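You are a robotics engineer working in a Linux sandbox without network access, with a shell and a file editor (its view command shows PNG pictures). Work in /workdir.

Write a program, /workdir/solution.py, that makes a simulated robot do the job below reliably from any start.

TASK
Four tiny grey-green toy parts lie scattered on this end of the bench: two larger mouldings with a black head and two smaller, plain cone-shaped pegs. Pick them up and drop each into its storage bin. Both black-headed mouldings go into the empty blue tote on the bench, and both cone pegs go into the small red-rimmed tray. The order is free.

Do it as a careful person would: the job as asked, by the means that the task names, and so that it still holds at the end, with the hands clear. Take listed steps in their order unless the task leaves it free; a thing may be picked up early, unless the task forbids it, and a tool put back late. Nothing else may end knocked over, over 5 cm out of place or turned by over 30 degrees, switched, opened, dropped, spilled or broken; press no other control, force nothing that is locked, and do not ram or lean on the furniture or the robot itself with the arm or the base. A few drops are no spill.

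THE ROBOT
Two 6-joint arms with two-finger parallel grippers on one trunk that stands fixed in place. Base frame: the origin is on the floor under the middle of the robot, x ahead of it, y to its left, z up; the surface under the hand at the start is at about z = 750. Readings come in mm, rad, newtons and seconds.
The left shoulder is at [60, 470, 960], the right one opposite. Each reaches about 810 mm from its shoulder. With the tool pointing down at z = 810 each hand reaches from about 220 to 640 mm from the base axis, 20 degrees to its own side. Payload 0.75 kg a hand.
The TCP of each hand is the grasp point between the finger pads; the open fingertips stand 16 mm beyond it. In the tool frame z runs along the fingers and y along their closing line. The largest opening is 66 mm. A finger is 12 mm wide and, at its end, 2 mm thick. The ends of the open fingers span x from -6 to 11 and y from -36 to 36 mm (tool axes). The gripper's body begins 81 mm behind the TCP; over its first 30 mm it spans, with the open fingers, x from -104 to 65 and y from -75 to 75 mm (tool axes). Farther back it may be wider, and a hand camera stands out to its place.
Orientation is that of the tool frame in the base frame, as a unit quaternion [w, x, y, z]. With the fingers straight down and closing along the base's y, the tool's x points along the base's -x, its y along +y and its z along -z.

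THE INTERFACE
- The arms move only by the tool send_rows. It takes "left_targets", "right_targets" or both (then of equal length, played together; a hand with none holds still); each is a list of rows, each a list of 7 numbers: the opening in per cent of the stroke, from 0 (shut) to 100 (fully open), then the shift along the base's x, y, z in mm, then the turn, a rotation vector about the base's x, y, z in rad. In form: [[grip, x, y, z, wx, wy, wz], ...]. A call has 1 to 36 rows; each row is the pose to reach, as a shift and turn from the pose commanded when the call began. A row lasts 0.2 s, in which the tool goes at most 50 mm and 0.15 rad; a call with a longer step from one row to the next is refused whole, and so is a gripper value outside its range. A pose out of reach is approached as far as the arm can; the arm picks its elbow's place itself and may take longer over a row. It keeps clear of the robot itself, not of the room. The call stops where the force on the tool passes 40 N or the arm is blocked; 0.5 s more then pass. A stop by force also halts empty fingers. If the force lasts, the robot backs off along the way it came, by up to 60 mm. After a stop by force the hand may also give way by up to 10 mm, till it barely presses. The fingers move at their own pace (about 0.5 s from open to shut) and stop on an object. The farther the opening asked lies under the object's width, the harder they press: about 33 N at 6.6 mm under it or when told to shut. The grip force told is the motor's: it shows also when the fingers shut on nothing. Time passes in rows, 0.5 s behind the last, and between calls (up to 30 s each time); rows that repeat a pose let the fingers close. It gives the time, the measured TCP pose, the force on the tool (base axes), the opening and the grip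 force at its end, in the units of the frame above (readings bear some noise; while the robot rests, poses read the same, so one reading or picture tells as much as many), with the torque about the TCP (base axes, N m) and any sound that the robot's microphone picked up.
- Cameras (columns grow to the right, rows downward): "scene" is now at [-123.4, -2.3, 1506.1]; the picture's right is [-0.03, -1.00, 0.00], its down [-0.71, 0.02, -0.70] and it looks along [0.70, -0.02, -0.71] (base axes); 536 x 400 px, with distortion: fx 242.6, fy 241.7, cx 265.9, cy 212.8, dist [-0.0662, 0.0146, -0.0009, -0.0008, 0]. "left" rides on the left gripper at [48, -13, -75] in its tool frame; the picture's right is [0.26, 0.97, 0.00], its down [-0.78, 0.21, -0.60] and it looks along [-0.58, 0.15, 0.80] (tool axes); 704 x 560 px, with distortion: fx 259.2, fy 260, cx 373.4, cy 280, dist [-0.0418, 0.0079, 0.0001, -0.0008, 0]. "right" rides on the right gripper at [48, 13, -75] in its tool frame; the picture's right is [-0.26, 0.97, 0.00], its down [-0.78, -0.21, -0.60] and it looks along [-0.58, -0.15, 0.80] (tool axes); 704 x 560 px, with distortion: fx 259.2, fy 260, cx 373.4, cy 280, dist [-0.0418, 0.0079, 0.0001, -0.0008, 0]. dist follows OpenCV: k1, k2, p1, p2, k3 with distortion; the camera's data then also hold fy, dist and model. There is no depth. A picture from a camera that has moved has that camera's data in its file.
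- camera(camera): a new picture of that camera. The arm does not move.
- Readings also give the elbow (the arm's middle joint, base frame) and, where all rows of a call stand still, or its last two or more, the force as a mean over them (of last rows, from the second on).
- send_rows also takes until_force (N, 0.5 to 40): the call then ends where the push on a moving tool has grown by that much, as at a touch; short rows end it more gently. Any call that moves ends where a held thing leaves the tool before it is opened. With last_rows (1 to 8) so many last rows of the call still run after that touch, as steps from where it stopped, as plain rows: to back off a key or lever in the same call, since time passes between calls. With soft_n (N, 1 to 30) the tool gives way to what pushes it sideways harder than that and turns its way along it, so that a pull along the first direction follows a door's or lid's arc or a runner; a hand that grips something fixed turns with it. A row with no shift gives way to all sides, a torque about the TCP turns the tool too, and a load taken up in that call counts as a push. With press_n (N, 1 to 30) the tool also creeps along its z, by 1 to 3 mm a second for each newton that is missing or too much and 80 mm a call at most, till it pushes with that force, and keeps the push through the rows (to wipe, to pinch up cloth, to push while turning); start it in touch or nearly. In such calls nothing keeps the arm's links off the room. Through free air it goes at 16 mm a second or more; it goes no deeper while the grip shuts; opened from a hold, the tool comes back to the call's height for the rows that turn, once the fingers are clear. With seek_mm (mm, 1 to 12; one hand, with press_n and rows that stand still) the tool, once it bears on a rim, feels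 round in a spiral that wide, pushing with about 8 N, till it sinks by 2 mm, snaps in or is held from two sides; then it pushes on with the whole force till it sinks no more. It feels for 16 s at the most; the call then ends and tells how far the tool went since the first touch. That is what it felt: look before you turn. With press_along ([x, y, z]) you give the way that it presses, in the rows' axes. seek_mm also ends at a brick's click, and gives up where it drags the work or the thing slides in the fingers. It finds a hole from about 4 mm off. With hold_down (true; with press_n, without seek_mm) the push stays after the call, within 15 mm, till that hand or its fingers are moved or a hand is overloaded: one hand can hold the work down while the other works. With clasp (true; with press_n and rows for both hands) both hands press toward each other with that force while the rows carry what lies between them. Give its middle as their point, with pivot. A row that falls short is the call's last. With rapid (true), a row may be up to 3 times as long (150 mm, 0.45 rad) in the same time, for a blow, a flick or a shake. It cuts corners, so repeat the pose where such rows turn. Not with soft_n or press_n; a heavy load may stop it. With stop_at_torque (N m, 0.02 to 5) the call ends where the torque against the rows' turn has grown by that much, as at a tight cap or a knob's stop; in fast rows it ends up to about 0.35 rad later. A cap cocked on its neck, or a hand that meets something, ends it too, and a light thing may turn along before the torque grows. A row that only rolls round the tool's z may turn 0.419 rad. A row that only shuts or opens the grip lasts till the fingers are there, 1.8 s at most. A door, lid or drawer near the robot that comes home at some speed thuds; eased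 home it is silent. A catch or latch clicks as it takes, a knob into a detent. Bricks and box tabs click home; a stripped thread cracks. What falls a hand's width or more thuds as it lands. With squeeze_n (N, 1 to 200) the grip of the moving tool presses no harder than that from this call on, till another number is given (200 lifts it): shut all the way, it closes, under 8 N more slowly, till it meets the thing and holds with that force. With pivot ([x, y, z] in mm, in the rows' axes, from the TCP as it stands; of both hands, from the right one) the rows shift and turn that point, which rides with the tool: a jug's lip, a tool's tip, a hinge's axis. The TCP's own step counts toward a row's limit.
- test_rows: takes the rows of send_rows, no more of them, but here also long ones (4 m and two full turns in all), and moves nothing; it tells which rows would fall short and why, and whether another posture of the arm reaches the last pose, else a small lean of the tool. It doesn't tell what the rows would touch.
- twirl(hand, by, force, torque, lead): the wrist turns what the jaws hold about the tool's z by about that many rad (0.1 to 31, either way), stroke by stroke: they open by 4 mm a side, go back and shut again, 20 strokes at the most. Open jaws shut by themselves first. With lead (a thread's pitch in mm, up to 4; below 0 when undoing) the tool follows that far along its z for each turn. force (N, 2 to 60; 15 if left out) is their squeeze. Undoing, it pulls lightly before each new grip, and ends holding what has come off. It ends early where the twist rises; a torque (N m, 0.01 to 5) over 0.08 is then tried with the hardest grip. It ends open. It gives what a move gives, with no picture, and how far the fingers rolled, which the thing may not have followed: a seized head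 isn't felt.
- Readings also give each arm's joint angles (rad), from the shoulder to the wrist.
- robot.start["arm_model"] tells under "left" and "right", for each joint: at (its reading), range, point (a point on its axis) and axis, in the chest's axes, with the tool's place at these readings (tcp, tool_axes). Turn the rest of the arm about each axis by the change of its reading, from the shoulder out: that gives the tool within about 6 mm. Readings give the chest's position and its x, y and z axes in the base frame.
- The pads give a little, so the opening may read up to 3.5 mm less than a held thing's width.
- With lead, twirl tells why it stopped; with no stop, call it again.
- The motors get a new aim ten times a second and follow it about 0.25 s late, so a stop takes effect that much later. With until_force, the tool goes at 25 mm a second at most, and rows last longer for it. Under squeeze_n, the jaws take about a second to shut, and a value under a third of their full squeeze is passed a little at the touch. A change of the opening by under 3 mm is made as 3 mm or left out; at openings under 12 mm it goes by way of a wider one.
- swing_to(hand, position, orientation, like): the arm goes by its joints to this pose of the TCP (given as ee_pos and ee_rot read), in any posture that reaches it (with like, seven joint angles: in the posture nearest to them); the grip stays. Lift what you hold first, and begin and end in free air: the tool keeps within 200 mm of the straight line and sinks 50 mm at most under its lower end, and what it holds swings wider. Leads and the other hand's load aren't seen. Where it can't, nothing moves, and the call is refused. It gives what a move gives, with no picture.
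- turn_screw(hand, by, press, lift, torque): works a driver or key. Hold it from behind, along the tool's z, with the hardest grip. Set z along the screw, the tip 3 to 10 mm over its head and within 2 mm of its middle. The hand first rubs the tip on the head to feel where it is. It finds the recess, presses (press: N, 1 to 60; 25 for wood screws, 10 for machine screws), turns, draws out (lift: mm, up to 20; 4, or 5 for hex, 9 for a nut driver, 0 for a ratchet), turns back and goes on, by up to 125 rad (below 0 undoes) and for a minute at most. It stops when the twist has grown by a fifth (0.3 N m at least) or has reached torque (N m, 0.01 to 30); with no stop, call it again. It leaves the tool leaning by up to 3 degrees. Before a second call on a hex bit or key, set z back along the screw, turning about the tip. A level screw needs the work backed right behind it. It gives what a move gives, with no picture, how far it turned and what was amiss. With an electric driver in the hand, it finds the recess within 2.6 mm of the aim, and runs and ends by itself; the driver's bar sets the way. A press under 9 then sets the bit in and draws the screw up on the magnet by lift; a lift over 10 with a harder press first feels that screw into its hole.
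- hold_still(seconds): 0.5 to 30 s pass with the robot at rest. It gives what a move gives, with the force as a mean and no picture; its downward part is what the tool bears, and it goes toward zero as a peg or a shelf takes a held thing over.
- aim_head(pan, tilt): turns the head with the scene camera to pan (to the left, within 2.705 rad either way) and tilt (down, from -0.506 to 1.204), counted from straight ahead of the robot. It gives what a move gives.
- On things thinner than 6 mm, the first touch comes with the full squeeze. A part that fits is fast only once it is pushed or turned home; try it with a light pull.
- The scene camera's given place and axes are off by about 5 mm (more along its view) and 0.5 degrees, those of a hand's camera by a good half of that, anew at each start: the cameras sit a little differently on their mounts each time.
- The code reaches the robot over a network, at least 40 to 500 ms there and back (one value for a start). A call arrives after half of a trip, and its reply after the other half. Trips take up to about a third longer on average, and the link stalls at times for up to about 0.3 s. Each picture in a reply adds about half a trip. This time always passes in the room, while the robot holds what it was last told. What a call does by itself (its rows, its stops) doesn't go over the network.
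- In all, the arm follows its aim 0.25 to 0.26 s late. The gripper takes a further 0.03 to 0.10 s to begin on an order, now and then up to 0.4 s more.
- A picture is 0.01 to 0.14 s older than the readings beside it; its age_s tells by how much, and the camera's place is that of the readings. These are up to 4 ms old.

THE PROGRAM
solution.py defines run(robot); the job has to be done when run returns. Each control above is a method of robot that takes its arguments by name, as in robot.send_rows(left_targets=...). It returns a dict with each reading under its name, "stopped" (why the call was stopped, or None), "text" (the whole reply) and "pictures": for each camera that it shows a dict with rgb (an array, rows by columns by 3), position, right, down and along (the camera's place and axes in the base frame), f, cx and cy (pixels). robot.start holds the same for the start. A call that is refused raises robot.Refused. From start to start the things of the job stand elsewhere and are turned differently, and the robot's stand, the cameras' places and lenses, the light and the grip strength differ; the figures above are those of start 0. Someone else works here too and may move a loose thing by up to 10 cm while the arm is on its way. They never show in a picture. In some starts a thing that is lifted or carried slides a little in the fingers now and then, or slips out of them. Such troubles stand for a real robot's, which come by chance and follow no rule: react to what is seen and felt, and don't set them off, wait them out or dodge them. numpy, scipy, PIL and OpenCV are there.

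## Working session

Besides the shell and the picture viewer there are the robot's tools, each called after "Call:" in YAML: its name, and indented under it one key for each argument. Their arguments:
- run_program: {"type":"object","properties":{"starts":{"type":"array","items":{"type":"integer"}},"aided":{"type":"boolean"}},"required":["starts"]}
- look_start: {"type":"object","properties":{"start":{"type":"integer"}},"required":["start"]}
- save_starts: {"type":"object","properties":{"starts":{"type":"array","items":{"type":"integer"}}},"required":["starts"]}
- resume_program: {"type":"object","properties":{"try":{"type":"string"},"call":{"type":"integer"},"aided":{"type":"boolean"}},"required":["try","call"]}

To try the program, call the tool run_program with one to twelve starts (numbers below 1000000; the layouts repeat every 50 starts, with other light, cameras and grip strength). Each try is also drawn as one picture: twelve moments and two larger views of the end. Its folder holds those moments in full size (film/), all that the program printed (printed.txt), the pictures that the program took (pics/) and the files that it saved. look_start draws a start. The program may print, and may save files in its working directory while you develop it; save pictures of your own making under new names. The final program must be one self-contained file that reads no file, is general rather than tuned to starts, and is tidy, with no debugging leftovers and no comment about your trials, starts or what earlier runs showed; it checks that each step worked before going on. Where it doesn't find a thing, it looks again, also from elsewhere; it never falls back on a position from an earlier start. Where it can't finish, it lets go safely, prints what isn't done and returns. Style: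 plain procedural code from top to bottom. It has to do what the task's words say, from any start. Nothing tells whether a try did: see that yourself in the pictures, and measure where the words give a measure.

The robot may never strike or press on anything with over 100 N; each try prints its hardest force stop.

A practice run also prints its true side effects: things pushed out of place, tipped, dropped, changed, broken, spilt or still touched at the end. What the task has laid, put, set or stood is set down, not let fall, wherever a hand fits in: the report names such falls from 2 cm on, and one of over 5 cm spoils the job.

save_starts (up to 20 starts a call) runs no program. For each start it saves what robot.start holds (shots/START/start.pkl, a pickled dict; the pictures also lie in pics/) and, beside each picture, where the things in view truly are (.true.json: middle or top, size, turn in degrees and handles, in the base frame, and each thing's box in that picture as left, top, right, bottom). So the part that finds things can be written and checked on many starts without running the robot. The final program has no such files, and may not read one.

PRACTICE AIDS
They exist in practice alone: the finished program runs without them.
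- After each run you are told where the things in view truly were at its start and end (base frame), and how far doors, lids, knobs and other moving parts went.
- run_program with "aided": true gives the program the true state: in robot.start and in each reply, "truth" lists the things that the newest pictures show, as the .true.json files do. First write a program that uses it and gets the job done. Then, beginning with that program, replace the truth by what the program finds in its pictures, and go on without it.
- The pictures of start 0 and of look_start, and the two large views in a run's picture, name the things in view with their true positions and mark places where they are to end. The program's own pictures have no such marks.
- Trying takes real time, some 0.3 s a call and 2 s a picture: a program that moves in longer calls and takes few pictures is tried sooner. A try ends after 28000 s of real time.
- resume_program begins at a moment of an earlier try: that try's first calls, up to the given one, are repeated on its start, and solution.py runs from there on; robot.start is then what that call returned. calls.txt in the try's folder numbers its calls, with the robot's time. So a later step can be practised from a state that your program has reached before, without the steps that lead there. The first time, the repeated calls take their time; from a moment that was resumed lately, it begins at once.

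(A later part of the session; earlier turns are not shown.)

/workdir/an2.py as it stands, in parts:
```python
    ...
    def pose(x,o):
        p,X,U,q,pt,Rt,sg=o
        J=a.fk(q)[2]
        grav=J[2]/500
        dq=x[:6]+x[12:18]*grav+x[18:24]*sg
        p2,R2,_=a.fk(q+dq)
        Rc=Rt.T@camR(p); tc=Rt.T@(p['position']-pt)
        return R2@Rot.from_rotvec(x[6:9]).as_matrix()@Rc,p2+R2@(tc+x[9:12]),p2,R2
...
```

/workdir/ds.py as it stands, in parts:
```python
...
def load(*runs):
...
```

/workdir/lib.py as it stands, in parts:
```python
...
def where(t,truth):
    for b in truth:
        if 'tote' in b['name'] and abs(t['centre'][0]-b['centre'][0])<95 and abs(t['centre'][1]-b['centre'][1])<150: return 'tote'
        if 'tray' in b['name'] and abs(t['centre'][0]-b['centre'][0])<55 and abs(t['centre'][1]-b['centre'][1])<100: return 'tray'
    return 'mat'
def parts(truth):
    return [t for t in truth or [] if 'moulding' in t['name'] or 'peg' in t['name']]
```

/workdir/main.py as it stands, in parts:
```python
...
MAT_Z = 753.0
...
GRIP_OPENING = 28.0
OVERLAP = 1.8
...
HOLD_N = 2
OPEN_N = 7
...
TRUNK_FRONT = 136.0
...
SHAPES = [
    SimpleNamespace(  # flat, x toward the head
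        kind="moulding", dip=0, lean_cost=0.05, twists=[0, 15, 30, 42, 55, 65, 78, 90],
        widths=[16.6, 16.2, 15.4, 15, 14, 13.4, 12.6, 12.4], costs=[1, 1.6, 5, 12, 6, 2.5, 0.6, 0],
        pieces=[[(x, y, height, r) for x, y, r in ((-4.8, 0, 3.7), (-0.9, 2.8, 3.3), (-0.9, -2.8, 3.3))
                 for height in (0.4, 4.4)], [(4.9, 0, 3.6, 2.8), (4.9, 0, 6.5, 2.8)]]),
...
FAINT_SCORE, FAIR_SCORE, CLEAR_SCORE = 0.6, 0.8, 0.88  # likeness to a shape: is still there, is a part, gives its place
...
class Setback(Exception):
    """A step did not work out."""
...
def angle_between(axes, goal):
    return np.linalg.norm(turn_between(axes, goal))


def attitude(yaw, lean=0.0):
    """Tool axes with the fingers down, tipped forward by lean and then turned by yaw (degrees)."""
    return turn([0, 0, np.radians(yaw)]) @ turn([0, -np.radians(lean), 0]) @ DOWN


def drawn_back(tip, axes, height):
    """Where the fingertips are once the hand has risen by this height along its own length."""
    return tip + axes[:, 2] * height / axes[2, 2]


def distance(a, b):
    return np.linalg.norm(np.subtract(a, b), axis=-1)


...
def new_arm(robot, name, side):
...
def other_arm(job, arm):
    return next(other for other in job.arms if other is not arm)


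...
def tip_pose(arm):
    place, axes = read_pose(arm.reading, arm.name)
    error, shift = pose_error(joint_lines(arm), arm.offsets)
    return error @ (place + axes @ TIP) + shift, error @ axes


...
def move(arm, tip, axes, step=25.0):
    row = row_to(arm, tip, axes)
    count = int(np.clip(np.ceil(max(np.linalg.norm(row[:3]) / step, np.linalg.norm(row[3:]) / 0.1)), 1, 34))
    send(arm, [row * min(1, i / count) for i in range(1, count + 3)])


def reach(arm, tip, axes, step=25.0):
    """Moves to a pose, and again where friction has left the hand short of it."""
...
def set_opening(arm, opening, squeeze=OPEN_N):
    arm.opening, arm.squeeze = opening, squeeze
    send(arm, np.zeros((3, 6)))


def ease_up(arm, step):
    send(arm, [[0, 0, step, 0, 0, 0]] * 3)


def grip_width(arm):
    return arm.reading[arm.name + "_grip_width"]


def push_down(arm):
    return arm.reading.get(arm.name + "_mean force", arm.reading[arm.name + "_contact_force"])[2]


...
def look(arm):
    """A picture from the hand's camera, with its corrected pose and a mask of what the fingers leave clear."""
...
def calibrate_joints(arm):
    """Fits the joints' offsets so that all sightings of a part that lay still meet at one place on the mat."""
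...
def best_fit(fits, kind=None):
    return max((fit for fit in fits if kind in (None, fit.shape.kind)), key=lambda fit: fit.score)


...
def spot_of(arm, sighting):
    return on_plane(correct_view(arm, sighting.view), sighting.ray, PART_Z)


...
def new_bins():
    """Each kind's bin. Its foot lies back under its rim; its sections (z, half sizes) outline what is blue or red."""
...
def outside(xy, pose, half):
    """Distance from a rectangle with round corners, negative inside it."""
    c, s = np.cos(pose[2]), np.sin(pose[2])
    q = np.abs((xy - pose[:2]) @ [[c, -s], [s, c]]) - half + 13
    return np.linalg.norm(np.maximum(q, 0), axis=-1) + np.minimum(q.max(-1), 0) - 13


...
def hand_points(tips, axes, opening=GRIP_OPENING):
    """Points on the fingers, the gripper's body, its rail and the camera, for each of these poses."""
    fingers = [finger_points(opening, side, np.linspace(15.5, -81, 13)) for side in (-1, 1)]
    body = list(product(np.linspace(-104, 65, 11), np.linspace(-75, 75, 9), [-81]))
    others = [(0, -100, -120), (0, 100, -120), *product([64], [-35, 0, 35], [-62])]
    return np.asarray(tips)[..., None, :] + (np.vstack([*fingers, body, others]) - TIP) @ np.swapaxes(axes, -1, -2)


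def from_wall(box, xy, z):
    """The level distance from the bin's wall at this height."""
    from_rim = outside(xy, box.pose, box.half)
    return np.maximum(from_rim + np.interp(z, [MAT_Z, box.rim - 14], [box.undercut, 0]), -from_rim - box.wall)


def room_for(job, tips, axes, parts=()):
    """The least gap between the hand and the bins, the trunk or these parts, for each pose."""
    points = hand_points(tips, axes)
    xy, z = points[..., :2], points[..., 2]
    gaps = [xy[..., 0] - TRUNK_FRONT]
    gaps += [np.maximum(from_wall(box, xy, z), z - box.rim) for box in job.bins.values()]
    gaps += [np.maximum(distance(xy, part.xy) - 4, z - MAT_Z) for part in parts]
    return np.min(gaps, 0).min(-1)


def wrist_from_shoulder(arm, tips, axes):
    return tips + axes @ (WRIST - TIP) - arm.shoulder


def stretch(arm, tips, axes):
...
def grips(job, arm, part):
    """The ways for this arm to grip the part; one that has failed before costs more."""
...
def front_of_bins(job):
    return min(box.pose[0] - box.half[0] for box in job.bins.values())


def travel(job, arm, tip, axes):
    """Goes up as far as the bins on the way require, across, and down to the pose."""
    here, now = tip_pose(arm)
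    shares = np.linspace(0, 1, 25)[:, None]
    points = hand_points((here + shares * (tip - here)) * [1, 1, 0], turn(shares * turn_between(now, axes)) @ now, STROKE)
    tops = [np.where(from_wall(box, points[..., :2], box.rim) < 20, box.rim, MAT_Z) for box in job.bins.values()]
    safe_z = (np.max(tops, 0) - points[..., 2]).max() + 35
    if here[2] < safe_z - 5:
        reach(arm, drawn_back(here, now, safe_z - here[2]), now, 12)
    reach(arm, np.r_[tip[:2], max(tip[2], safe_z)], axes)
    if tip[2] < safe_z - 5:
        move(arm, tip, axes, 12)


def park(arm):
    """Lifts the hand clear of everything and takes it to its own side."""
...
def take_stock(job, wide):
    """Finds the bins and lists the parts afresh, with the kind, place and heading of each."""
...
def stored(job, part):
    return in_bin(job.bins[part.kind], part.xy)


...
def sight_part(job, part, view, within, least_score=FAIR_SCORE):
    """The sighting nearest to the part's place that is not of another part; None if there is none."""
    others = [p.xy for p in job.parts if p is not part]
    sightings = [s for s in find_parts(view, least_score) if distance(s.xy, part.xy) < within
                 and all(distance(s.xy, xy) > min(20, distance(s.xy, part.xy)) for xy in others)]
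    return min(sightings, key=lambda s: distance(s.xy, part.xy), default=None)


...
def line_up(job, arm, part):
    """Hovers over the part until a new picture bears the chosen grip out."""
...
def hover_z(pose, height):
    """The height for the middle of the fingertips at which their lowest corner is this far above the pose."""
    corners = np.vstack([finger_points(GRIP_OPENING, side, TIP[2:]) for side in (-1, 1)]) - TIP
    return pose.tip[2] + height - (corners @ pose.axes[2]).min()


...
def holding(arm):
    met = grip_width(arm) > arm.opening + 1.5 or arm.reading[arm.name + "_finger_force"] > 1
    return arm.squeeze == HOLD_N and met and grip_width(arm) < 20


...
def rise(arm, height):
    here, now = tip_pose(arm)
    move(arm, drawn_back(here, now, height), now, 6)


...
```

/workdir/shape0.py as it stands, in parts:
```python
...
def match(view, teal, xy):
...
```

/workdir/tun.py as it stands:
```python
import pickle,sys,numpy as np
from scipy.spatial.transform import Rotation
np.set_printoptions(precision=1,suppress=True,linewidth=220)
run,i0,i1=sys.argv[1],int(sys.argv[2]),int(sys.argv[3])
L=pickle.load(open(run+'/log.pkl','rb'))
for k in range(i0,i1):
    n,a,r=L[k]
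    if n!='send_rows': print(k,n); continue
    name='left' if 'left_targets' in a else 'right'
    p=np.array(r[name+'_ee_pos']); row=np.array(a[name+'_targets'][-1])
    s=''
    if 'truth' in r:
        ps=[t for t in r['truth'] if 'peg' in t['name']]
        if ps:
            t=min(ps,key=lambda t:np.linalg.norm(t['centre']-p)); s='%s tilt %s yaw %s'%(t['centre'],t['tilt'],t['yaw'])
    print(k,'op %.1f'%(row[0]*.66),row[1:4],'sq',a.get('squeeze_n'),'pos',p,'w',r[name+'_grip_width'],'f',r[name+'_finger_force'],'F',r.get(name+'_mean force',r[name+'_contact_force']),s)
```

```bash
cd /workdir && grep -n "shut\|narrowed\|risen" runs/024_start66/trace.txt | tail -8; python3 tun.py runs/024_start66 678 712; grep -n "shut\|risen" runs/024_start66/trace.txt | sed -n 15,30p
```

```text
461:535 narrowed 16.2
462:536 shut 10.4 want 13.0 1.22
463:537 risen 10.4 760.0611060739253
543:609 shut 7.3 want 5.4 0.94
549:615 risen 7.3 765.8988063664926
630:704 narrowed 18.2
631:705 shut 12.0 want 13.1 2.45
632:706 risen 12.0 756.5554498825729
678 op 28.0 [-0.4  1.4 -2. ] sq 7 pos [372.1 171.2 783.5] w 26.9 f 0.0 F [2.87, -2.47, 5.74] [373.0, 180.0, 755.0] tilt 82 yaw -90.0
679 op 28.0 [ 0.1  1.4 -2. ] sq 7 pos [371.  172.4 780.6] w 26.9 f 0.1 F [2.64, -2.75, 5.64] [373.0, 180.0, 755.0] tilt 82 yaw -90.0
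680 op 28.0 [ 1.3  0.3 -2. ] sq 7 pos [371.4 173.3 778.7] w 26.9 f 0.1 F [1.07, -1.18, 5.68] [373.0, 180.0, 755.0] tilt 82 yaw -90.0
681 op 28.0 [ 0.9 -0.6 -2. ] sq 7 pos [371.4 173.9 776.8] w 26.9 f 0.0 F [-0.84, 0.22, 5.7] [373.0, 180.0, 755.0] tilt 82 yaw -90.0
682 op 28.0 [ 1.  -1.2 -1.9] sq 7 pos [370.5 175.6 772.4] w 26.9 f 0.1 F [-8.3, 8.59, 4.89] [373.0, 180.0, 755.0] tilt 82 yaw -90.0
683 op 28.0 [ 1.9 -2.9 -1.8] sq 7 pos [372.5 173.8 771.2] w 26.9 f 0.1 F [-9.69, 9.81, 5.36] [373.0, 180.0, 755.0] tilt 82 yaw -90.0
684 op 28.0 [-0.1 -1.1 -1.9] sq 7 pos [373.3 172.9 770.1] w 26.6 f 0.1 F [-6.19, 6.86, 8.61] [373.0, 180.0, 755.0] tilt 82 yaw -90.0
685 op 28.0 [-0.9 -0.3 -2. ] sq 7 pos [373.5 172.8 770. ] w 26.3 f 0.1 F [-3.6, 6.37, 13.04] [373.0, 180.0, 755.0] tilt 82 yaw -90.0
686 op 28.0 [0.  0.  1.5] sq 7 pos [373.6 172.8 770. ] w 26.3 f 0.1 F [-4.8, 7.4, 12.25] [373.0, 180.0, 755.0] tilt 82 yaw -90.0
687 op 28.0 [0.  0.  1.5] sq 7 pos [373.6 172.8 770. ] w 26.3 f 0.1 F [-5.14, 7.8, 10.49] [373.0, 180.0, 755.0] tilt 82 yaw -90.0
688 op 28.0 [0.  0.  1.5] sq 7 pos [373.5 172.8 770.1] w 26.3 f 0.1 F [-8.11, 9.5, 8.37] [373.0, 180.0, 755.0] tilt 82 yaw -90.0
689 op 28.0 [0.  0.  1.5] sq 7 pos [373.4 172.8 770.2] w 26.6 f 0.1 F [-6.93, 8.33, 5.05] [373.0, 180.0, 755.0] tilt 82 yaw -90.0
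690 op 28.0 [0.  0.  1.5] sq 7 pos [372.8 171.9 770.3] w 26.9 f 0.1 F [-5.52, 6.27, 1.25] [373.0, 180.0, 755.0] tilt 82 yaw -90.0
691 camera
692 op 17.6 [0. 0. 0.] sq 7 pos [372.1 170.8 770.6] w 17.9 f 0.1 F [-2.57, 2.6, 0.82] [373.0, 180.0, 755.0] tilt 82 yaw -90.0
693 op 17.6 [ 0.  -0.1 -2. ] sq 7 pos [372.2 170.6 770.7] w 17.9 f 0.0 F [-4.82, 3.99, 2.85] [373.0, 180.0, 755.0] tilt 82 yaw -90.0
694 op 17.6 [-0.1  0.1 -2. ] sq 7 pos [372.8 169.9 770.4] w 17.9 f 0.1 F [-1.81, 2.27, 4.21] [373.0, 180.0, 755.0] tilt 82 yaw -90.0
695 op 17.6 [-0.7  0.8 -2.1] sq 7 pos [373.8 169.  770. ] w 18.2 f 0.4 F [1.54, -1.45, 5.4] [373.0, 180.0, 755.0] tilt 82 yaw -90.0
696 op 17.6 [-1.7  1.7 -2.1] sq 7 pos [373.5 169.  769.8] w 18.2 f 0.8 F [1.38, -0.96, 6.61] [373.0, 180.0, 755.0] tilt 82 yaw -90.0
697 op 17.6 [-1.5  1.7 -2.1] sq 7 pos [372.9 169.1 770. ] w 18.8 f 2.6 F [-2.75, 2.45, 6.81] [373.0, 180.0, 755.0] tilt 82 yaw -90.0
698 op 17.6 [-0.8  1.6 -2.1] sq 7 pos [372.9 169.2 769.9] w 18.5 f 1.9 F [0.42, -1.56, 9.13] [373.0, 180.0, 755.0] tilt 82 yaw -90.0
699 op 17.6 [0.  0.  1.5] sq 7 pos [373.  169.2 769.9] w 18.5 f 1.5 F [1.42, -2.71, 8.37] [373.0, 180.0, 755.0] tilt 82 yaw -90.0
700 op 17.6 [0.  0.  1.5] sq 7 pos [373.  169.2 770. ] w 18.5 f 1.3 F [1.68, -3.16, 7.22] [373.0, 180.0, 755.0] tilt 82 yaw -90.0
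701 op 17.6 [0.  0.  1.5] sq 7 pos [372.4 169.5 770.1] w 18.5 f 2.3 F [2.65, -4.0, 4.69] [373.0, 180.0, 755.0] tilt 82 yaw -90.0
702 op 17.6 [0.  0.  1.5] sq 7 pos [369.2 172.3 770. ] w 18.2 f 0.0 F [-0.34, -0.65, 4.0] [372.0, 180.0, 755.0] tilt 82 yaw -90.0
703 op 17.6 [0.  0.  1.5] sq 7 pos [369.2 172.4 770. ] w 18.2 f 0.6 F [-0.43, -1.34, 3.83] [372.0, 180.0, 755.0] tilt 82 yaw -90.0
704 op 17.6 [0.  0.  1.5] sq 7 pos [368.7 172.7 770. ] w 18.2 f 0.5 F [0.35, -1.72, 1.4] [372.0, 180.0, 755.0] tilt 82 yaw -89.0
705 op 11.3 [0. 0. 0.] sq 2 pos [368.6 174.  769.9] w 12.0 f 0.1 F [3.23, -3.92, 2.45] [369.0, 180.0, 750.0] tilt 90 yaw -93.0
706 op 11.3 [ 1.   0.5 18. ] sq 2 pos [363.3 180.2 772.1] w 12.0 f 0.1 F [1.12, -2.22, -9.5] [369.0, 180.0, 750.0] tilt 90 yaw -93.0
707 op 28.0 [0. 0. 0.] sq 7 pos [363.6 180.7 772.6] w 28.0 f 0.0 F [-0.95, -0.21, -9.29] [369.0, 180.0, 750.0] tilt 90 yaw -93.0
708 test_rows
709 op 28.0 [ 5.2 -0.1 57.4] sq 7 pos [370.1 179.4 829.2] w 28.0 f 0.0 F [-1.15, -0.3, -9.48] [369.0, 180.0, 750.0] tilt 90 yaw -93.0
710 op 28.0 [ 6.4 -5.5 35.1] sq 7 pos [378.  172.1 864.3] w 28.0 f 0.1 F [1.02, -0.7, -8.76] [369.0, 180.0, 750.0] tilt 90 yaw -93.0
711 camera
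377:430 risen 13.2 762.6473125415578
418:487 shut 10.1 want 13.3 3.55
419:488 risen 11.5 757.0311446773966
462:536 shut 10.4 want 13.0 1.22
463:537 risen 10.4 760.0611060739253
543:609 shut 7.3 want 5.4 0.94
549:615 risen 7.3 765.8988063664926
631:705 shut 12.0 want 13.1 2.45
632:706 risen 12.0 756.5554498825729
```

```bash
cd /workdir && cp main.py main_v14.py && python3 - <<'EOF'
s=open('main.py').read()
old=s[s.index('def from_wall('):s.index('def wrist_from_shoulder')]
new='''def from_wall(box, xy, z):
    """How far the points lie outward of the bin's wall, and how far inward of it, each at its own height."""
    from_rim = outside(xy, box.pose, box.half)
    return np.array([from_rim + np.interp(z, [MAT_Z, box.rim - 14], [box.undercut, 0]), -from_rim - box.wall])


def room_for(job, tips, axes, parts=()):
    """The least gap between the hand and the bins, the trunk or these parts, for each pose.

    All of the hand that is below a bin's rim has to keep to one side of its wall.
    """
    points = hand_points(tips, axes)
    xy, z = points[..., :2], points[..., 2]
    gaps = [(xy[..., 0] - TRUNK_FRONT).min(-1)]
    gaps += [np.maximum(from_wall(box, xy, z), z - box.rim).min(-1).max(0) for box in job.bins.values()]
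    gaps += [np.maximum(distance(xy, part.xy) - 4, z - MAT_Z).min(-1) for part in parts]
    return np.min(gaps, 0)


'''
s=s.replace(old,new)
s=s.replace('''    tops = [np.where(from_wall(box, points[..., :2], box.rim) < 20, box.rim, MAT_Z) for box in job.bins.values()]
''','''    tops = [np.where(from_wall(box, points[..., :2], box.rim).max(0) < 20, box.rim, MAT_Z) for box in job.bins.values()]
''')
open('main.py','w').write(s)
EOF
cat t13.py; python3 - <<'EOF'
import pickle,re,numpy as np
L=pickle.load(open('/workdir/runs/018_start4/log.pkl','rb')); tr=open('/workdir/runs/018_start4/trace.txt').read().split('\n')
n=0
for l in tr:
    m=re.match(r'\s*(\d+)\s+blob \[([^\]]*)\] d (\d+) m \S+ \d+ p (\S+) (\d+)',l)
    if m and float(m.group(4))>0.95 and int(m.group(3))<130:
        i=int(m.group(1)); xy=np.array(m.group(2).split(),float)
        k=i
        while 'truth' not in L[k][2]: k-=1
        t=min([t for t in L[k][2]['truth'] if 'peg' in t['name']],key=lambda t:np.linalg.norm(t['centre'][:2]-xy))
        n+=1
        if n%12==0: print(xy,m.group(5),t)
EOF
```

```text
# planning check on all true layouts
from lib import *
import json,glob,time
M,G=program(); np.set_printoptions(precision=0,suppress=True)
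from scipy.spatial.transform import Rotation
def eul(a): return Rotation.from_matrix(a@M.DOWN.T).as_euler('ZYX',degrees=True)[:2]
for st in range(40):
    start=pickle.load(open('shots/%d/start.pkl'%st,'rb')); robot=SimpleNamespace(start=start)
    T=json.load(open(glob.glob('shots/%d/pics/*scene.true.json'%st)[0]))['things']
    job=SimpleNamespace(robot=robot,arms=[M.new_arm(robot,'left',1),M.new_arm(robot,'right',-1)],bins=M.new_bins(),parts=[])
    for b in job.bins.values():
        t=[t for t in T if b.name in t['name']][0]; b.pose=np.r_[np.array(t['centre'][:2]),np.radians(t['yaw']+90)]
    for t in parts(T):
        kind='peg' if 'peg' in t['name'] else 'moulding'; sh=M.SHAPES[kind=='peg']
        job.parts.append(SimpleNamespace(kind=kind,xy=np.array(t['centre'][:2]),failed_axes=[],fits=[SimpleNamespace(shape=sh,score=1,heading=t['yaw']+(90 if kind=='peg' else 0))]))
    out=[]
    for p in job.parts:
        try: arm=M.choose_arm(job,p)
        except Exception as e: out.append('NONE'); continue
        g=M.grips(job,arm,p)[0]; e=M.bin_releases(job,arm,p)
        out.append('%s%s g%.0f/r%.0f/l%.0f e%s'%(p.kind[0],arm.name[0].upper(),g.cost,g.room,-eul(g.axes)[1],'%.0f/z%.0f'%(e[0].cost,e[0].tip[2]-756) if e else 'HANDOVER'))
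    print(st,job.bins['moulding'].pose[:2],*out,sep=' | ')
[380.6 189.2] 0 {'name': 'cone peg', 'centre': [373.0, 180.0, 755.0], 'size': [11.0, 6.0, 13.0], 'yaw': -90.0, 'tilt': 82, 'foot_top_z': [751.0, 759.0]}
[380.2 188.8] 5 {'name': 'cone peg', 'centre': [373.0, 180.0, 755.0], 'size': [11.0, 6.0, 13.0], 'yaw': -90.0, 'tilt': 82, 'foot_top_z': [751.0, 759.0]}
[362.7 244.8] 235 {'name': 'cone peg', 'centre': [357.0, 237.0, 755.0], 'size': [11.0, 6.0, 13.0], 'yaw': -34.0, 'tilt': 82, 'foot_top_z': [751.0, 759.0]}
[370.2 254.9] 285 {'name': 'cone peg', 'centre': [364.0, 247.0, 755.0], 'size': [11.0, 6.0, 13.0], 'yaw': 15.0, 'tilt': 82, 'foot_top_z': [751.0, 759.0]}
[379.  188.2] 0 {'name': 'cone peg', 'centre': [373.0, 180.0, 755.0], 'size': [11.0, 6.0, 13.0], 'yaw': -90.0, 'tilt': 82, 'foot_top_z': [751.0, 759.0]}
[379.9 188.6] 0 {'name': 'cone peg', 'centre': [373.0, 180.0, 755.0], 'size': [11.0, 6.0, 13.0], 'yaw': -90.0, 'tilt': 82, 'foot_top_z': [751.0, 759.0]}
[373.2 255. ] 295 {'name': 'cone peg', 'centre': [367.0, 247.0, 755.0], 'size': [11.0, 6.0, 13.0], 'yaw': -157.0, 'tilt': 82, 'foot_top_z': [751.0, 759.0]}
[361.8 265.4] 235 {'name': 'cone peg', 'centre': [355.0, 258.0, 755.0], 'size': [11.0, 6.0, 13.0], 'yaw': 143.0, 'tilt': 82, 'foot_top_z': [751.0, 759.0]}
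[380.  268.3] 265 {'name': 'cone peg', 'centre': [374.0, 260.0, 755.0], 'size': [11.0, 6.0, 13.0], 'yaw': 174.0, 'tilt': 82, 'foot_top_z': [751.0, 759.0]}
[379.9 188.9] 0 {'name': 'cone peg', 'centre': [373.0, 180.0, 755.0], 'size': [11.0, 6.0, 13.0], 'yaw': -90.0, 'tilt': 82, 'foot_top_z': [751.0, 759.0]}
```

```bash
cd /workdir && python3 t13.py 2>&1 | head -12 && cat > exp13.py <<'EOF'

import json, time
N = 75; CONDS = ["A", "B", "C"]; DIPS = [3.5]
def dbg(*a): pass
def descend(arm, xy, axes):
    free, sunk = max(push_down(arm), 5), 2
    for _ in range(25):
        z = tip_pose(arm)[0][2]
        if sunk > 0.8: move(arm, np.r_[xy, z - 2], axes)
        else: ease_up(arm, -2)
        sunk = z - tip_pose(arm)[0][2]
        if sunk < 0.8 and push_down(arm) > free + 3: return free
        if z < MAT_Z - 10: raise Setback("no bench")
    return free
def ease_to(arm, level, step=1.5):
    for _ in range(10):
        if push_down(arm) < level: break
        ease_up(arm, step)
def run(robot):
    job = SimpleNamespace(robot=robot, arms=[new_arm(robot, "left", 1), new_arm(robot, "right", -1)],
                          head=SimpleNamespace(robot=robot, name="scene", cast=(0, 0)), bins=new_bins(), parts=[])
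    out = open("res.jsonl", "w")
    take_stock(job, False)
    rng = np.random.default_rng(int(job.parts[0].xy[0] * 100))
    arm = job.arms[0]; park(other_arm(job, arm))
    globals()["follow_bins"] = lambda *a: None
    pegs = sorted([p for p in job.parts if p.kind == "peg"], key=lambda p: -p.xy[1])
    part = pegs.pop(0)
    home = np.array([front_of_bins(job) - 110, part.xy[1] + 10])
    def truth():
        p = tip_pose(arm)[0]
        ts = [t for t in arm.reading["truth"] if "peg" in t["name"] and t["centre"] not in fixed]
        return min(ts, key=lambda t: distance(t["centre"], p)) if ts else dict(centre=[0, 0, 0], tilt=-1, yaw=0)
    def state():
        t = truth(); tip, axes = tip_pose(arm)
        return dict(c=t["centre"], tilt=t["tilt"], yaw=t["yaw"], w=grip_width(arm), f=arm.reading["left_finger_force"], fz=float(push_down(arm)),
                    tip=tip.round(2).tolist(), rv=Rotation.from_matrix(axes).as_rotvec().round(4).tolist())
    fixed = []; fresh = True; n = 0; errs = 0; shift = np.zeros(2)
    while n < N and errs < 25:
        cond = CONDS[n % len(CONDS)]; SHAPES[1].dip = DIPS[n // len(CONDS) % len(DIPS)]
        part.failed_axes = []
        try:
            if fresh:
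                arm.opening, arm.squeeze = GRIP_OPENING, OPEN_N
                grip, sighting = line_up(job, arm, part); part.kind = "peg"
                track = [sighting]; arm.tracks.append(track); aim = grip.tip[:2] - part.xy
                for height, within in ((60, 12), (32, 7)):
                    move(arm, drawn_back(np.r_[part.xy + aim, hover_z(grip, 9)], grip.axes, height - 9), grip.axes, 12)
                    s = sight_part(job, part, look(arm), within, FAINT_SCORE)
                    if s is None: raise Setback("unseen")
                    track.append(s); calibrate_joints(arm); part.xy, part.fits = spot_of(arm, s), s.fits
                move(arm, np.r_[part.xy + aim, hover_z(grip, 15)], grip.axes, 12)
                fresh = False
            for k in range(4):
                s = sight_part(job, part, look(arm), 25, FAIR_SCORE)
                if s is None: raise Setback("unseen")
                part.xy, part.fits = s.xy, s.fits
                grip = grips(job, arm, part)[0]; tip, axes = tip_pose(arm)
                if distance(grip.tip[:2], tip[:2]) < 6 and angle_between(axes, grip.axes) < 0.25 and tip[2] < 775: break
                if angle_between(axes, grip.axes) > 0.6: reach(arm, np.r_[grip.tip[:2], 795], grip.axes); move(arm, np.r_[grip.tip[:2], 783], grip.axes)
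                else: move(arm, np.r_[grip.tip[:2], 779], grip.axes)
                move(arm, np.r_[grip.tip[:2], hover_z(grip, 13)], grip.axes, 12)
            fixed = []; me = truth(); fixed = [t["centre"] for t in arm.reading["truth"] if "peg" in t["name"] and t["centre"] != me["centre"]]
            shift = part.xy - me["centre"][:2]
            fit = best_fit(part.fits, "peg")
            if me["tilt"] > 150 or me["tilt"] < 30:
                way = grip.axes[:2, 1] / np.linalg.norm(grip.axes[:2, 1])
                move(arm, np.r_[part.xy, 761], grip.axes, 6); move(arm, np.r_[part.xy, 761], grip.axes, 6)
                move(arm, np.r_[part.xy + 22 * way * np.sign(way @ (home - part.xy) + .01), 761], grip.axes, 8)
                reach(arm, np.r_[truth()["centre"][:2] + shift, 780], grip.axes); part.xy = truth()["centre"][:2] + shift
                errs += 0.3; continue
            rec = dict(n=n, cond=cond, dip=SHAPES[1].dip, xy=part.xy.tolist(), heading=fit.heading, aim=grip.tip.tolist())
            free = descend(arm, grip.tip[:2], grip.axes); rec["touch"] = state(); rec["free"] = float(free)
            width = 13.1
            if cond in "AC": ease_to(arm, free - 3.5)
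            if cond == "C":
                want = rng.uniform(0.4, 1.4)
                for _ in range(12):
                    if tip_pose(arm)[0][2] > rec["touch"]["tip"][2] + want: break
                    ease_up(arm, 0.7)
            if cond == "B":
                ease_to(arm, free + 1)
                set_opening(arm, width + 5)
                for _ in range(3):
                    if push_down(arm) > free + 1: break
                    ease_up(arm, -1.5)
            rec["before"] = state()
            set_opening(arm, width - OVERLAP, HOLD_N); rec["stalls"] = 0
            for _ in range(12):
                if grip_width(arm) > width + 1.0:
                    ease_up(arm, 1.0); rec["stalls"] += 1
            rec["shut"] = state()
            try:
                rise(arm, 18); rec["risen"] = state()
                if holding(arm):
                    spot = home + rng.uniform(-15, 15, 2); tip, axes = tip_pose(arm)
                    heading = np.degrees(np.arctan2(axes[1, 1], axes[0, 1])) - 90
                    end = SimpleNamespace(tip=np.r_[spot, MAT_Z], axes=attitude(np.clip(heading + rng.uniform(-25, 25), -85, 40), 0))
                    move(arm, end.tip + [0, 0, 35], end.axes); rec["carried"] = state()
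                    for h in (12, 4): move(arm, np.r_[spot, hover_z(end, h)], end.axes, 8)
                    rec["low"] = state()
            except Setback as e:
                rec["lost"] = str(e)[:60]
            set_opening(arm, GRIP_OPENING); rec["open"] = state()
            print(json.dumps(rec), file=out); out.flush(); n += 1
            t = truth(); part.xy = t["centre"][:2] + shift
            if t["centre"][2] < 752 or distance(part.xy, tip_pose(arm)[0][:2]) > 25: raise Setback("away")
            tip, axes = tip_pose(arm); move(arm, np.r_[tip[:2], 774], axes, 12); move(arm, np.r_[part.xy, 768], axes, 12)
        except (Setback, robot.Refused, IndexError) as e:
            errs += 1; fresh = True
            set_opening(arm, GRIP_OPENING); t = truth()
            travel(job, arm, np.r_[home + [40, -40], 930], attitude(0))
            if t["centre"][2] < 752 or distance(t["centre"][:2], home) > 90 or str(e) != "away":
                take_stock(job, False); park(other_arm(job, arm))
                mine = [p for p in job.parts if p.kind == "peg" and not stored(job, p) and grips(job, arm, p)]
                print("restock", n, e, len(mine))
                if not mine: return
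                part = min(mine, key=lambda p: grips(job, arm, p)[0].cost + distance(p.xy, home) / 50); fixed = []
EOF
cat main.py exp13.py > solution.py
```

```text
0 | [526. -79.] | mL g3/r18/l30 e22/z36 | mR g2/r21/l30 e7/z8 | pL g0/r24/l-0 e4/z0 | pL g0/r41/l-0 e4/z0
1 | [526. -79.] | mR g2/r22/l8 e7/z8 | mR g1/r21/l-0 e7/z8 | pL g0/r24/l-0 e4/z0 | pL g0/r41/l-0 e4/z0
2 | [526. -79.] | mR g1/r22/l-0 e7/z8 | mR g0/r24/l-0 e7/z8 | pL g0/r24/l-0 e4/z0 | pL g0/r41/l-0 e4/z0
3 | [526. -79.] | mR g0/r28/l-0 e7/z8 | mR g0/r28/l-0 e7/z8 | pL g0/r24/l-0 e4/z0 | pL g0/r41/l-0 e4/z0
4 | [576. -79.] | mR g0/r28/l-0 e9/z0 | mR g1/r23/l22 e9/z0 | pL g0/r24/l-0 e4/z0 | pL g0/r41/l-0 e4/z0
5 | [476. -79.] | mR g1/r28/l-0 e5/z0 | mR g1/r20/l8 e5/z0 | pL g0/r24/l-0 e4/z0 | pL g0/r40/l-0 e4/z0
6 | [ 576. -129.] | mR g2/r18/l8 e7/z0 | mR g0/r28/l-0 e7/z0 | pL g0/r24/l-0 e4/z0 | pL g0/r41/l-0 e4/z0
7 | [ 576. -129.] | mR g2/r24/l22 e7/z0 | mR g0/r28/l-0 e7/z0 | pL g0/r24/l-0 e4/z0 | pL g0/r41/l-0 e4/z0
8 | [526. -79.] | mR g0/r31/l-0 e7/z8 | mR g1/r34/l8 e7/z8 | pL g0/r24/l-0 e4/z0 | pL g0/r41/l-0 e4/z0
9 | [476. -29.] | mR g1/r22/l22 e7/z0 | mR g1/r19/l-0 e7/z0 | pL g0/r24/l-0 e4/z0 | pL g0/r40/l-0 e4/z0
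10 | [526. -79.] | mR g0/r21/l-0 e7/z8 | mR g0/r19/l-0 e7/z8 | pL g0/r24/l-0 e4/z0 | pL g0/r41/l-0 e4/z0
11 | [526. -79.] | mR g10/r19/l36 e7/z8 | mR g0/r39/l-0 e7/z8 | pL g0/r24/l-0 e4/z0 | pL g0/r41/l-0 e4/z0
```

Call:
run_program:
  starts: [17]
  aided: true

```text
start 17: the program ran to its end; ended at 3103 s after 2393 calls; force stops 1, the hardest at 40 N; side effects: none; picture: runs/025_start17/film.png
truly, at the start (base frame, mm): black-headed moulding middle [323.0, 93.0, 757.0], turned 58.0 degrees; empty blue tote middle [526.0, -29.0, 786.0], turned -90.0 degrees; black-headed moulding middle [379.0, -1.0, 757.0], turned -9.0 degrees; cone peg middle [323.0, 230.0, 755.0], turned -90.0 degrees; small red tray middle [501.0, 262.0, 763.0], turned -90.0 degrees; cone peg middle [308.0, 304.0, 755.0], turned -20.0 degrees; red stop button of the right fume booth middle [458.0, 598.0, 985.0], slid to -0.0 (shut 0.0, open 4.0); green start button of the right fume booth middle [458.0, 604.0, 898.0], slid to -0.0 (shut 0.0, open 4.0); fan speed knob of the right fume booth middle [455.0, 598.0, 820.0], turned to 0.0 degrees (shut 0.0, open 120.0)
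truly, at the end (base frame, mm): empty blue tote middle [526.0, -29.0, 786.0], turned -90.0 degrees; black-headed moulding middle [379.0, -1.0, 757.0], turned -9.0 degrees; cone peg middle [323.0, 230.0, 755.0], turned -90.0 degrees; small red tray middle [501.0, 262.0, 763.0], turned -90.0 degrees; cone peg middle [313.0, 294.0, 755.0], turned -153.0 degrees; fan speed knob of the right fume booth middle [455.0, 598.0, 820.0], turned to 0.0 degrees (shut 0.0, open 120.0); red stop button of the right fume booth middle [458.0, 598.0, 985.0], slid to -0.0 (shut 0.0, open 4.0)
truly, parts that move: red stop button of the right fume booth slides from 0 (shut) to 4 (open) mm: -0 at the start, -0 to -0 on the way, -0 at the end; green start button of the right fume booth slides from 0 (shut) to 4 (open) mm: -0 at the start, -0 to -0 on the way, -0 at the end; fan speed knob of the right fume booth turns from 0 (shut) to 120 (open) degrees: 0 at the start, 0 to 0 on the way, 0 at the end
restock 43 stopped in row 3 (left hand): the held thing left the tool; the commanded pose is now the measured one 2
restock 52 stopped in row 1 (left hand): the force on the tool passed its limit at 40 N (the readings are from after the stop); the commanded pose is now the measured one 2
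```

```bash
cd /workdir && cat > res.py <<'EOF'
import json,sys,numpy as np,collections
from scipy.spatial.transform import Rotation
np.set_printoptions(precision=1,suppress=True,linewidth=220)
R=[]
for run in [a for a in sys.argv[1:] if not a.startswith('-')]:
    for l in open(run+'/res.jsonl'):
        r=json.loads(l); r['run']=run[5:]; b,s=r['before'],r['shut']
        d=np.linalg.norm(np.subtract(s['c'],b['c']))
        o='tunnel' if s['c'][2]<752 and d<40 else 'jump' if d>30 else 'stall' if s['w']>15 else 'held' if (s['f']>0.8 and d<9 and 60<s['tilt']<92) else 'overturned' if (s['f']>0.8 and d<9 and s['w']>11.5) else 'upright' if s['tilt']>165 and d<15 else 'other'
        r['o']=o; r['d']=d
        r['end']='carried' if 'low' in r and r['low']['f']>0.8 else 'lostcarry' if r.get('risen',{}).get('f',0)>0.8 else 'lostlift' if s['f']>0.8 else '-'
        r['lift']=s['tip'][2]-r['touch']['tip'][2]
        A=Rotation.from_rotvec(s['rv']).as_matrix(); r['rel']=A.T@np.r_[np.subtract(r['aim'][:2],s['tip'][:2]),0]
        r['twist']=(np.degrees(np.arctan2(A[1,1],A[0,1]))-b['yaw'])%180-90
        h=np.radians(r['heading']); y=A[:,1]*np.sign(A[:2,1]@[np.cos(h),np.sin(h)]); r['tdip']=-np.degrees(np.arcsin(y[2]))
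        R.append(r)
if __name__=='__main__':
    C=collections.defaultdict(collections.Counter)
    for r in R: C[(r['cond'],r['dip'])][r['o']+'/'+r['end']]+=1
    for k in sorted(C): 
        L=[r['lift'] for r in R if (r['cond'],r['dip'])==k]; S=[r['stalls'] for r in R if (r['cond'],r['dip'])==k]
        print(k,sum(C[k].values()),dict(C[k]),'lift',np.percentile(L,[10,50,90]),'stalls',np.percentile(S,[10,50,90]))
    for r in sorted(R,key=lambda r:(r['cond'],r['lift'])):
        if '-a' in sys.argv or ('-b' in sys.argv and (r['o']!='held' or r['end']!='carried')):
            print(r['run'],r['n'],r['cond'],r['dip'],'%-10s %-9s lift %4.1f rel %s tw %3.0f dip %.1f st %d fz %4.1f w %.1f f %.1f tilt %s d %.0f'%(r['o'],r['end'],r['lift'],r['rel'][:2],r['twist'],r['tdip'],r['stalls'],r['shut']['fz'],r['shut']['w'],r['shut']['f'],[r[k]['tilt'] for k in ('shut','risen','carried','low','open') if k in r],r['d']))
EOF
python3 res.py runs/025_start17 -a
```

```text
('A', 3.5) 25 {'held/carried': 24, 'overturned/carried': 1} lift [-0.1  0.2  0.3] stalls [0. 0. 0.]
('B', 3.5) 25 {'overturned/carried': 3, 'held/carried': 19, 'held/lostlift': 1, 'upright/-': 1, 'upright/lostlift': 1} lift [-0.6 -0.3 -0.1] stalls [0. 0. 2.]
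('C', 3.5) 25 {'held/carried': 13, 'other/-': 12} lift [1.  1.4 2.1] stalls [0. 0. 0.]
025_start17 15 A 3.5 overturned carried   lift -0.5 rel [-2.3  1.7] tw   2 dip 3.7 st 0 fz  0.3 w 13.5 f 4.5 tilt [94, 94, 98, 97, 78] d 2
025_start17 3 A 3.5 held       carried   lift -0.4 rel [-2.4  0. ] tw   2 dip 3.4 st 0 fz -0.7 w 13.1 f 2.0 tilt [82, 82, 85, 86, 82] d 1
025_start17 72 A 3.5 held       carried   lift -0.1 rel [-0.2 -0.6] tw   1 dip 3.8 st 0 fz -1.5 w 13.0 f 3.2 tilt [83, 83, 87, 87, 82] d 1
025_start17 33 A 3.5 held       carried   lift -0.1 rel [-0.3 -1.2] tw   0 dip 3.5 st 0 fz -2.0 w 13.1 f 2.7 tilt [83, 83, 86, 86, 82] d 2
025_start17 63 A 3.5 held       carried   lift -0.1 rel [-1.4 -1.5] tw   3 dip 3.8 st 0 fz -0.5 w 13.0 f 3.9 tilt [82, 81, 86, 87, 82] d 2
025_start17 12 A 3.5 held       carried   lift -0.1 rel [-2.7  2.2] tw   0 dip 4.1 st 0 fz  1.2 w 13.0 f 4.0 tilt [82, 81, 87, 86, 82] d 1
025_start17 24 A 3.5 held       carried   lift -0.1 rel [-1.9 -0.6] tw   1 dip 3.3 st 0 fz -0.4 w 13.0 f 4.3 tilt [88, 88, 91, 91, 82] d 1
025_start17 30 A 3.5 held       carried   lift  0.0 rel [-0.5  0.2] tw   1 dip 3.3 st 0 fz -0.7 w 13.0 f 3.7 tilt [85, 86, 89, 88, 82] d 1
025_start17 39 A 3.5 held       carried   lift  0.0 rel [ 0.2 -1.6] tw  -0 dip 3.9 st 0 fz  0.9 w 13.0 f 3.1 tilt [85, 84, 89, 89, 82] d 1
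025_start17 54 A 3.5 held       carried   lift  0.1 rel [-2.2  0.1] tw   2 dip 3.3 st 0 fz -1.2 w 13.0 f 4.1 tilt [88, 88, 90, 91, 82] d 2
025_start17 21 A 3.5 held       carried   lift  0.2 rel [-0.7 -1.5] tw   1 dip 3.3 st 0 fz -0.9 w 13.1 f 3.0 tilt [82, 83, 86, 86, 82] d 2
025_start17 36 A 3.5 held       carried   lift  0.2 rel [-0.1 -1.2] tw  -2 dip 3.9 st 0 fz  2.1 w 13.1 f 2.8 tilt [88, 86, 91, 92, 82] d 2
025_start17 18 A 3.5 held       carried   lift  0.2 rel [-0.3 -0.3] tw   1 dip 3.2 st 0 fz -1.0 w 13.0 f 3.7 tilt [84, 85, 88, 87, 82] d 1
025_start17 0 A 3.5 held       carried   lift  0.2 rel [-1.4 -0.6] tw   0 dip 3.6 st 0 fz -0.4 w 13.1 f 3.6 tilt [82, 83, 85, 86, 82] d 1
025_start17 9 A 3.5 held       carried   lift  0.2 rel [-0.8  1.2] tw   1 dip 3.8 st 0 fz -0.4 w 13.0 f 3.7 tilt [82, 81, 87, 86, 82] d 1
025_start17 6 A 3.5 held       carried   lift  0.2 rel [-1.8  0.9] tw   2 dip 3.9 st 0 fz -0.8 w 13.1 f 3.4 tilt [83, 82, 86, 87, 82] d 1
025_start17 45 A 3.5 held       carried   lift  0.2 rel [-0.8 -0.6] tw  -2 dip 3.7 st 0 fz -0.3 w 13.3 f 1.5 tilt [91, 89, 94, 94, 82] d 2
025_start17 57 A 3.5 held       carried   lift  0.2 rel [-3.  -1.3] tw  -1 dip 3.8 st 0 fz -0.4 w 13.0 f 3.6 tilt [84, 83, 87, 88, 82] d 1
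025_start17 27 A 3.5 held       carried   lift  0.2 rel [-1.8  0.1] tw   0 dip 3.3 st 0 fz -0.4 w 13.1 f 2.5 tilt [81, 81, 85, 84, 82] d 1
025_start17 42 A 3.5 held       carried   lift  0.3 rel [-0.5 -0.8] tw  -1 dip 3.8 st 0 fz  0.9 w 13.1 f 2.9 tilt [83, 82, 87, 87, 82] d 1
025_start17 66 A 3.5 held       carried   lift  0.3 rel [-0.8 -0.2] tw  -1 dip 3.6 st 0 fz -0.6 w 13.1 f 3.5 tilt [83, 82, 87, 87, 82] d 0
025_start17 51 A 3.5 held       carried   lift  0.3 rel [-2.5  0.3] tw  -2 dip 3.4 st 0 fz -1.3 w 13.1 f 2.7 tilt [85, 85, 88, 88, 82] d 1
025_start17 69 A 3.5 held       carried   lift  0.3 rel [-1.4 -0.9] tw   1 dip 4.0 st 0 fz -1.0 w 13.0 f 3.5 tilt [85, 84, 89, 89, 82] d 1
025_start17 60 A 3.5 held       carried   lift  0.4 rel [-1.3 -1.6] tw   2 dip 4.2 st 0 fz -0.2 w 13.0 f 4.2 tilt [82, 81, 86, 87, 82] d 1
025_start17 48 A 3.5 held       carried   lift  0.5 rel [-1.8 -1.9] tw   1 dip 4.3 st 0 fz -0.6 w 13.0 f 4.0 tilt [85, 84, 90, 90, 82] d 2
025_start17 22 B 3.5 held       lostlift  lift -0.8 rel [-1.3 -3. ] tw  -0 dip 2.9 st 0 fz 12.6 w 11.3 f 1.9 tilt [78, 82, 82] d 4
025_start17 52 B 3.5 held       carried   lift -0.8 rel [-0.   1.2] tw   1 dip 3.5 st 0 fz 10.0 w 13.1 f 3.6 tilt [82, 82, 85, 85, 82] d 1
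025_start17 16 B 3.5 held       carried   lift -0.6 rel [-1.8 -1.7] tw  12 dip 3.2 st 2 fz  6.3 w 13.3 f 1.5 tilt [88, 89, 92, 91, 82] d 2
025_start17 34 B 3.5 held       carried   lift -0.5 rel [2.3 0. ] tw   0 dip 3.6 st 0 fz  6.0 w 13.1 f 3.7 tilt [82, 83, 86, 85, 82] d 1
025_start17 10 B 3.5 held       carried   lift -0.5 rel [-0.8 -0.7] tw   1 dip 3.7 st 0 fz  8.0 w 13.0 f 4.2 tilt [82, 81, 86, 86, 82] d 1
025_start17 58 B 3.5 overturned carried   lift -0.4 rel [-1.4  1.7] tw   3 dip 3.5 st 0 fz  7.3 w 13.3 f 2.3 tilt [94, 93, 96, 97, 82] d 2
025_start17 61 B 3.5 held       carried   lift -0.4 rel [-1.3 -0.4] tw   1 dip 3.7 st 0 fz  7.0 w 13.0 f 4.2 tilt [84, 81, 88, 86, 82] d 2
025_start17 67 B 3.5 upright    lostlift  lift -0.4 rel [0.5 3.8] tw  -1 dip 3.2 st 0 fz 10.8 w 10.4 f 1.1 tilt [180, 180, 180] d 8
025_start17 43 B 3.5 upright    -         lift -0.4 rel [1.6 0.6] tw   1 dip 3.2 st 0 fz  6.2 w 11.7 f 0.1 tilt [180, 180, 180] d 6
025_start17 64 B 3.5 overturned carried   lift -0.4 rel [2.2 3.8] tw  -1 dip 2.8 st 0 fz 10.4 w 13.1 f 2.6 tilt [92, 90, 96, 95, 82] d 5
025_start17 28 B 3.5 held       carried   lift -0.4 rel [-0.7  0.2] tw   3 dip 3.5 st 2 fz  3.0 w 12.6 f 15.4 tilt [82, 83, 85, 85, 82] d 2
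025_start17 49 B 3.5 held       carried   lift -0.4 rel [2.3 3.1] tw  -2 dip 3.2 st 0 fz  8.9 w 13.1 f 3.9 tilt [82, 81, 86, 85, 82] d 4
025_start17 7 B 3.5 held       carried   lift -0.3 rel [-0.8 -0.4] tw   3 dip 3.8 st 0 fz  7.3 w 13.0 f 3.8 tilt [82, 81, 86, 86, 82] d 1
025_start17 19 B 3.5 held       carried   lift -0.3 rel [-1.8 -3.4] tw   1 dip 3.0 st 2 fz  0.3 w 13.0 f 4.0 tilt [82, 83, 86, 85, 82] d 3
025_start17 31 B 3.5 held       carried   lift -0.3 rel [-0.  -1.1] tw   1 dip 3.5 st 4 fz -0.1 w 13.1 f 3.3 tilt [82, 82, 86, 85, 82] d 3
025_start17 73 B 3.5 held       carried   lift -0.3 rel [-0.3 -0.1] tw  -3 dip 3.7 st 0 fz  8.0 w 13.0 f 3.5 tilt [82, 80, 86, 86, 82] d 0
025_start17 70 B 3.5 held       carried   lift -0.3 rel [-0.8 -0.5] tw   3 dip 4.0 st 0 fz  5.9 w 13.0 f 4.0 tilt [82, 81, 86, 86, 82] d 1
025_start17 1 B 3.5 overturned carried   lift -0.2 rel [-1.6 -0.9] tw   1 dip 3.3 st 0 fz  6.8 w 13.3 f 1.8 tilt [99, 99, 102, 103, 82] d 2
025_start17 25 B 3.5 held       carried   lift -0.2 rel [1.7 0.7] tw   1 dip 3.4 st 3 fz  2.5 w 13.1 f 1.8 tilt [89, 90, 93, 93, 82] d 1
025_start17 37 B 3.5 held       carried   lift -0.2 rel [-0.1  1.6] tw  -2 dip 3.3 st 0 fz  5.3 w 13.1 f 2.9 tilt [88, 86, 91, 90, 79] d 2
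025_start17 46 B 3.5 held       carried   lift -0.2 rel [-1.1 -0.1] tw  -0 dip 3.8 st 0 fz  6.9 w 13.0 f 4.2 tilt [89, 87, 93, 93, 82] d 1
025_start17 55 B 3.5 held       carried   lift -0.2 rel [-0.8 -1.5] tw   1 dip 3.5 st 0 fz  4.6 w 13.0 f 4.1 tilt [82, 81, 85, 86, 82] d 1
025_start17 4 B 3.5 held       carried   lift -0.1 rel [1.1 0.4] tw   2 dip 3.6 st 0 fz  9.3 w 13.1 f 3.0 tilt [82, 81, 85, 85, 82] d 0
025_start17 13 B 3.5 held       carried   lift -0.1 rel [-0.9 -0.3] tw  -1 dip 3.5 st 0 fz  5.0 w 13.0 f 4.1 tilt [82, 81, 86, 85, 82] d 1
025_start17 40 B 3.5 held       carried   lift  0.1 rel [1.6 1.2] tw   0 dip 3.4 st 0 fz  5.2 w 13.1 f 3.5 tilt [82, 81, 85, 86, 82] d 1
025_start17 8 C 3.5 held       carried   lift  0.5 rel [ 0.  -0.3] tw   0 dip 3.8 st 0 fz -1.8 w 13.1 f 3.2 tilt [82, 82, 86, 86, 82] d 2
025_start17 74 C 3.5 held       carried   lift  0.9 rel [-3.9 -3.4] tw  -0 dip 4.5 st 0 fz -4.8 w 13.0 f 4.0 tilt [86, 85, 89, 91, 82] d 3
025_start17 41 C 3.5 held       carried   lift  1.0 rel [-1.1 -3.5] tw  -1 dip 4.5 st 0 fz -1.9 w 13.1 f 3.0 tilt [80, 79, 84, 84, 82] d 3
025_start17 47 C 3.5 held       carried   lift  1.1 rel [-0.2 -0.7] tw  -1 dip 3.9 st 0 fz -3.0 w 13.0 f 3.5 tilt [85, 85, 89, 89, 82] d 0
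025_start17 35 C 3.5 other      -         lift  1.1 rel [-1.1 -0.9] tw  -1 dip 2.8 st 0 fz -5.6 w 12.1 f 0.0 tilt [82, 82, 82] d 1
025_start17 38 C 3.5 held       carried   lift  1.1 rel [-2.3 -4.7] tw   1 dip 4.9 st 0 fz -3.9 w 13.0 f 4.0 tilt [85, 84, 90, 90, 82] d 4
025_start17 65 C 3.5 held       carried   lift  1.1 rel [-2.2 -3.1] tw   1 dip 4.4 st 0 fz -5.5 w 13.1 f 2.8 tilt [85, 84, 89, 89, 82] d 3
025_start17 44 C 3.5 held       carried   lift  1.1 rel [-5.3 -6.2] tw   1 dip 5.0 st 0 fz -6.4 w 13.1 f 3.0 tilt [83, 83, 88, 88, 82] d 6
025_start17 17 C 3.5 held       carried   lift  1.3 rel [-3.6 -4.7] tw   1 dip 2.2 st 0 fz -6.4 w 13.1 f 2.4 tilt [89, 90, 90, 91, 82] d 5
025_start17 62 C 3.5 held       carried   lift  1.3 rel [-0.4 -5.4] tw   0 dip 4.9 st 0 fz -3.7 w 13.0 f 4.1 tilt [82, 82, 88, 87, 82] d 6
025_start17 56 C 3.5 other      -         lift  1.3 rel [-6.6 -3. ] tw   1 dip 4.0 st 0 fz -9.4 w 12.1 f 0.0 tilt [82, 82, 82] d 0
025_start17 23 C 3.5 held       carried   lift  1.4 rel [-3.1  0.7] tw   1 dip 3.5 st 0 fz -7.7 w 13.0 f 4.1 tilt [85, 85, 88, 87, 82] d 0
025_start17 14 C 3.5 other      -         lift  1.4 rel [-6.6  2.6] tw   2 dip 4.1 st 0 fz -8.1 w 12.1 f 0.1 tilt [82, 82, 82] d 0
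025_start17 20 C 3.5 other      -         lift  1.4 rel [-2.2 -4.7] tw   3 dip 2.1 st 0 fz -9.4 w 12.1 f 0.0 tilt [82, 82, 82] d 6
025_start17 5 C 3.5 held       carried   lift  1.5 rel [-4.5  3.7] tw   2 dip 4.6 st 0 fz -3.7 w 13.0 f 3.6 tilt [86, 86, 91, 91, 82] d 3
025_start17 59 C 3.5 held       carried   lift  1.5 rel [-0.9 -1.3] tw  -1 dip 4.2 st 0 fz -2.6 w 13.1 f 2.5 tilt [85, 85, 88, 89, 82] d 2
025_start17 2 C 3.5 held       carried   lift  1.5 rel [-4.9  3. ] tw  -0 dip 4.1 st 0 fz -4.9 w 13.1 f 2.2 tilt [84, 84, 89, 88, 82] d 1
025_start17 11 C 3.5 other      -         lift  1.6 rel [-4.2  5.2] tw  -1 dip 4.9 st 0 fz -6.3 w 11.2 f 0.5 tilt [81, 82, 82] d 4
025_start17 26 C 3.5 other      -         lift  1.7 rel [-4.9 -0.8] tw   0 dip 3.2 st 0 fz -9.4 w 12.2 f 0.0 tilt [82, 82, 82] d 2
025_start17 50 C 3.5 other      -         lift  1.7 rel [-8.8 -0.5] tw  -2 dip 3.6 st 0 fz -10.2 w 12.2 f 0.0 tilt [82, 82, 82] d 0
025_start17 68 C 3.5 other      -         lift  2.0 rel [-5.5 -3.6] tw   0 dip 4.4 st 0 fz -8.3 w 12.1 f 0.4 tilt [81, 82, 82] d 3
025_start17 71 C 3.5 other      -         lift  2.0 rel [-5. -5.] tw  -2 dip 4.9 st 0 fz -7.9 w 12.1 f 0.3 tilt [81, 82, 82] d 5
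025_start17 32 C 3.5 other      -         lift  2.1 rel [-2.6 -2.4] tw   1 dip 2.7 st 0 fz -8.9 w 12.2 f 0.1 tilt [82, 82, 82] d 4
025_start17 53 C 3.5 other      -         lift  2.1 rel [-1.4  1. ] tw  -1 dip 3.3 st 0 fz -7.7 w 12.1 f 0.1 tilt [79, 82, 82] d 2
025_start17 29 C 3.5 other      -         lift  2.1 rel [-4.6 -0.7] tw   2 dip 3.3 st 0 fz -8.9 w 11.3 f 0.0 tilt [82, 82, 82] d 3
```

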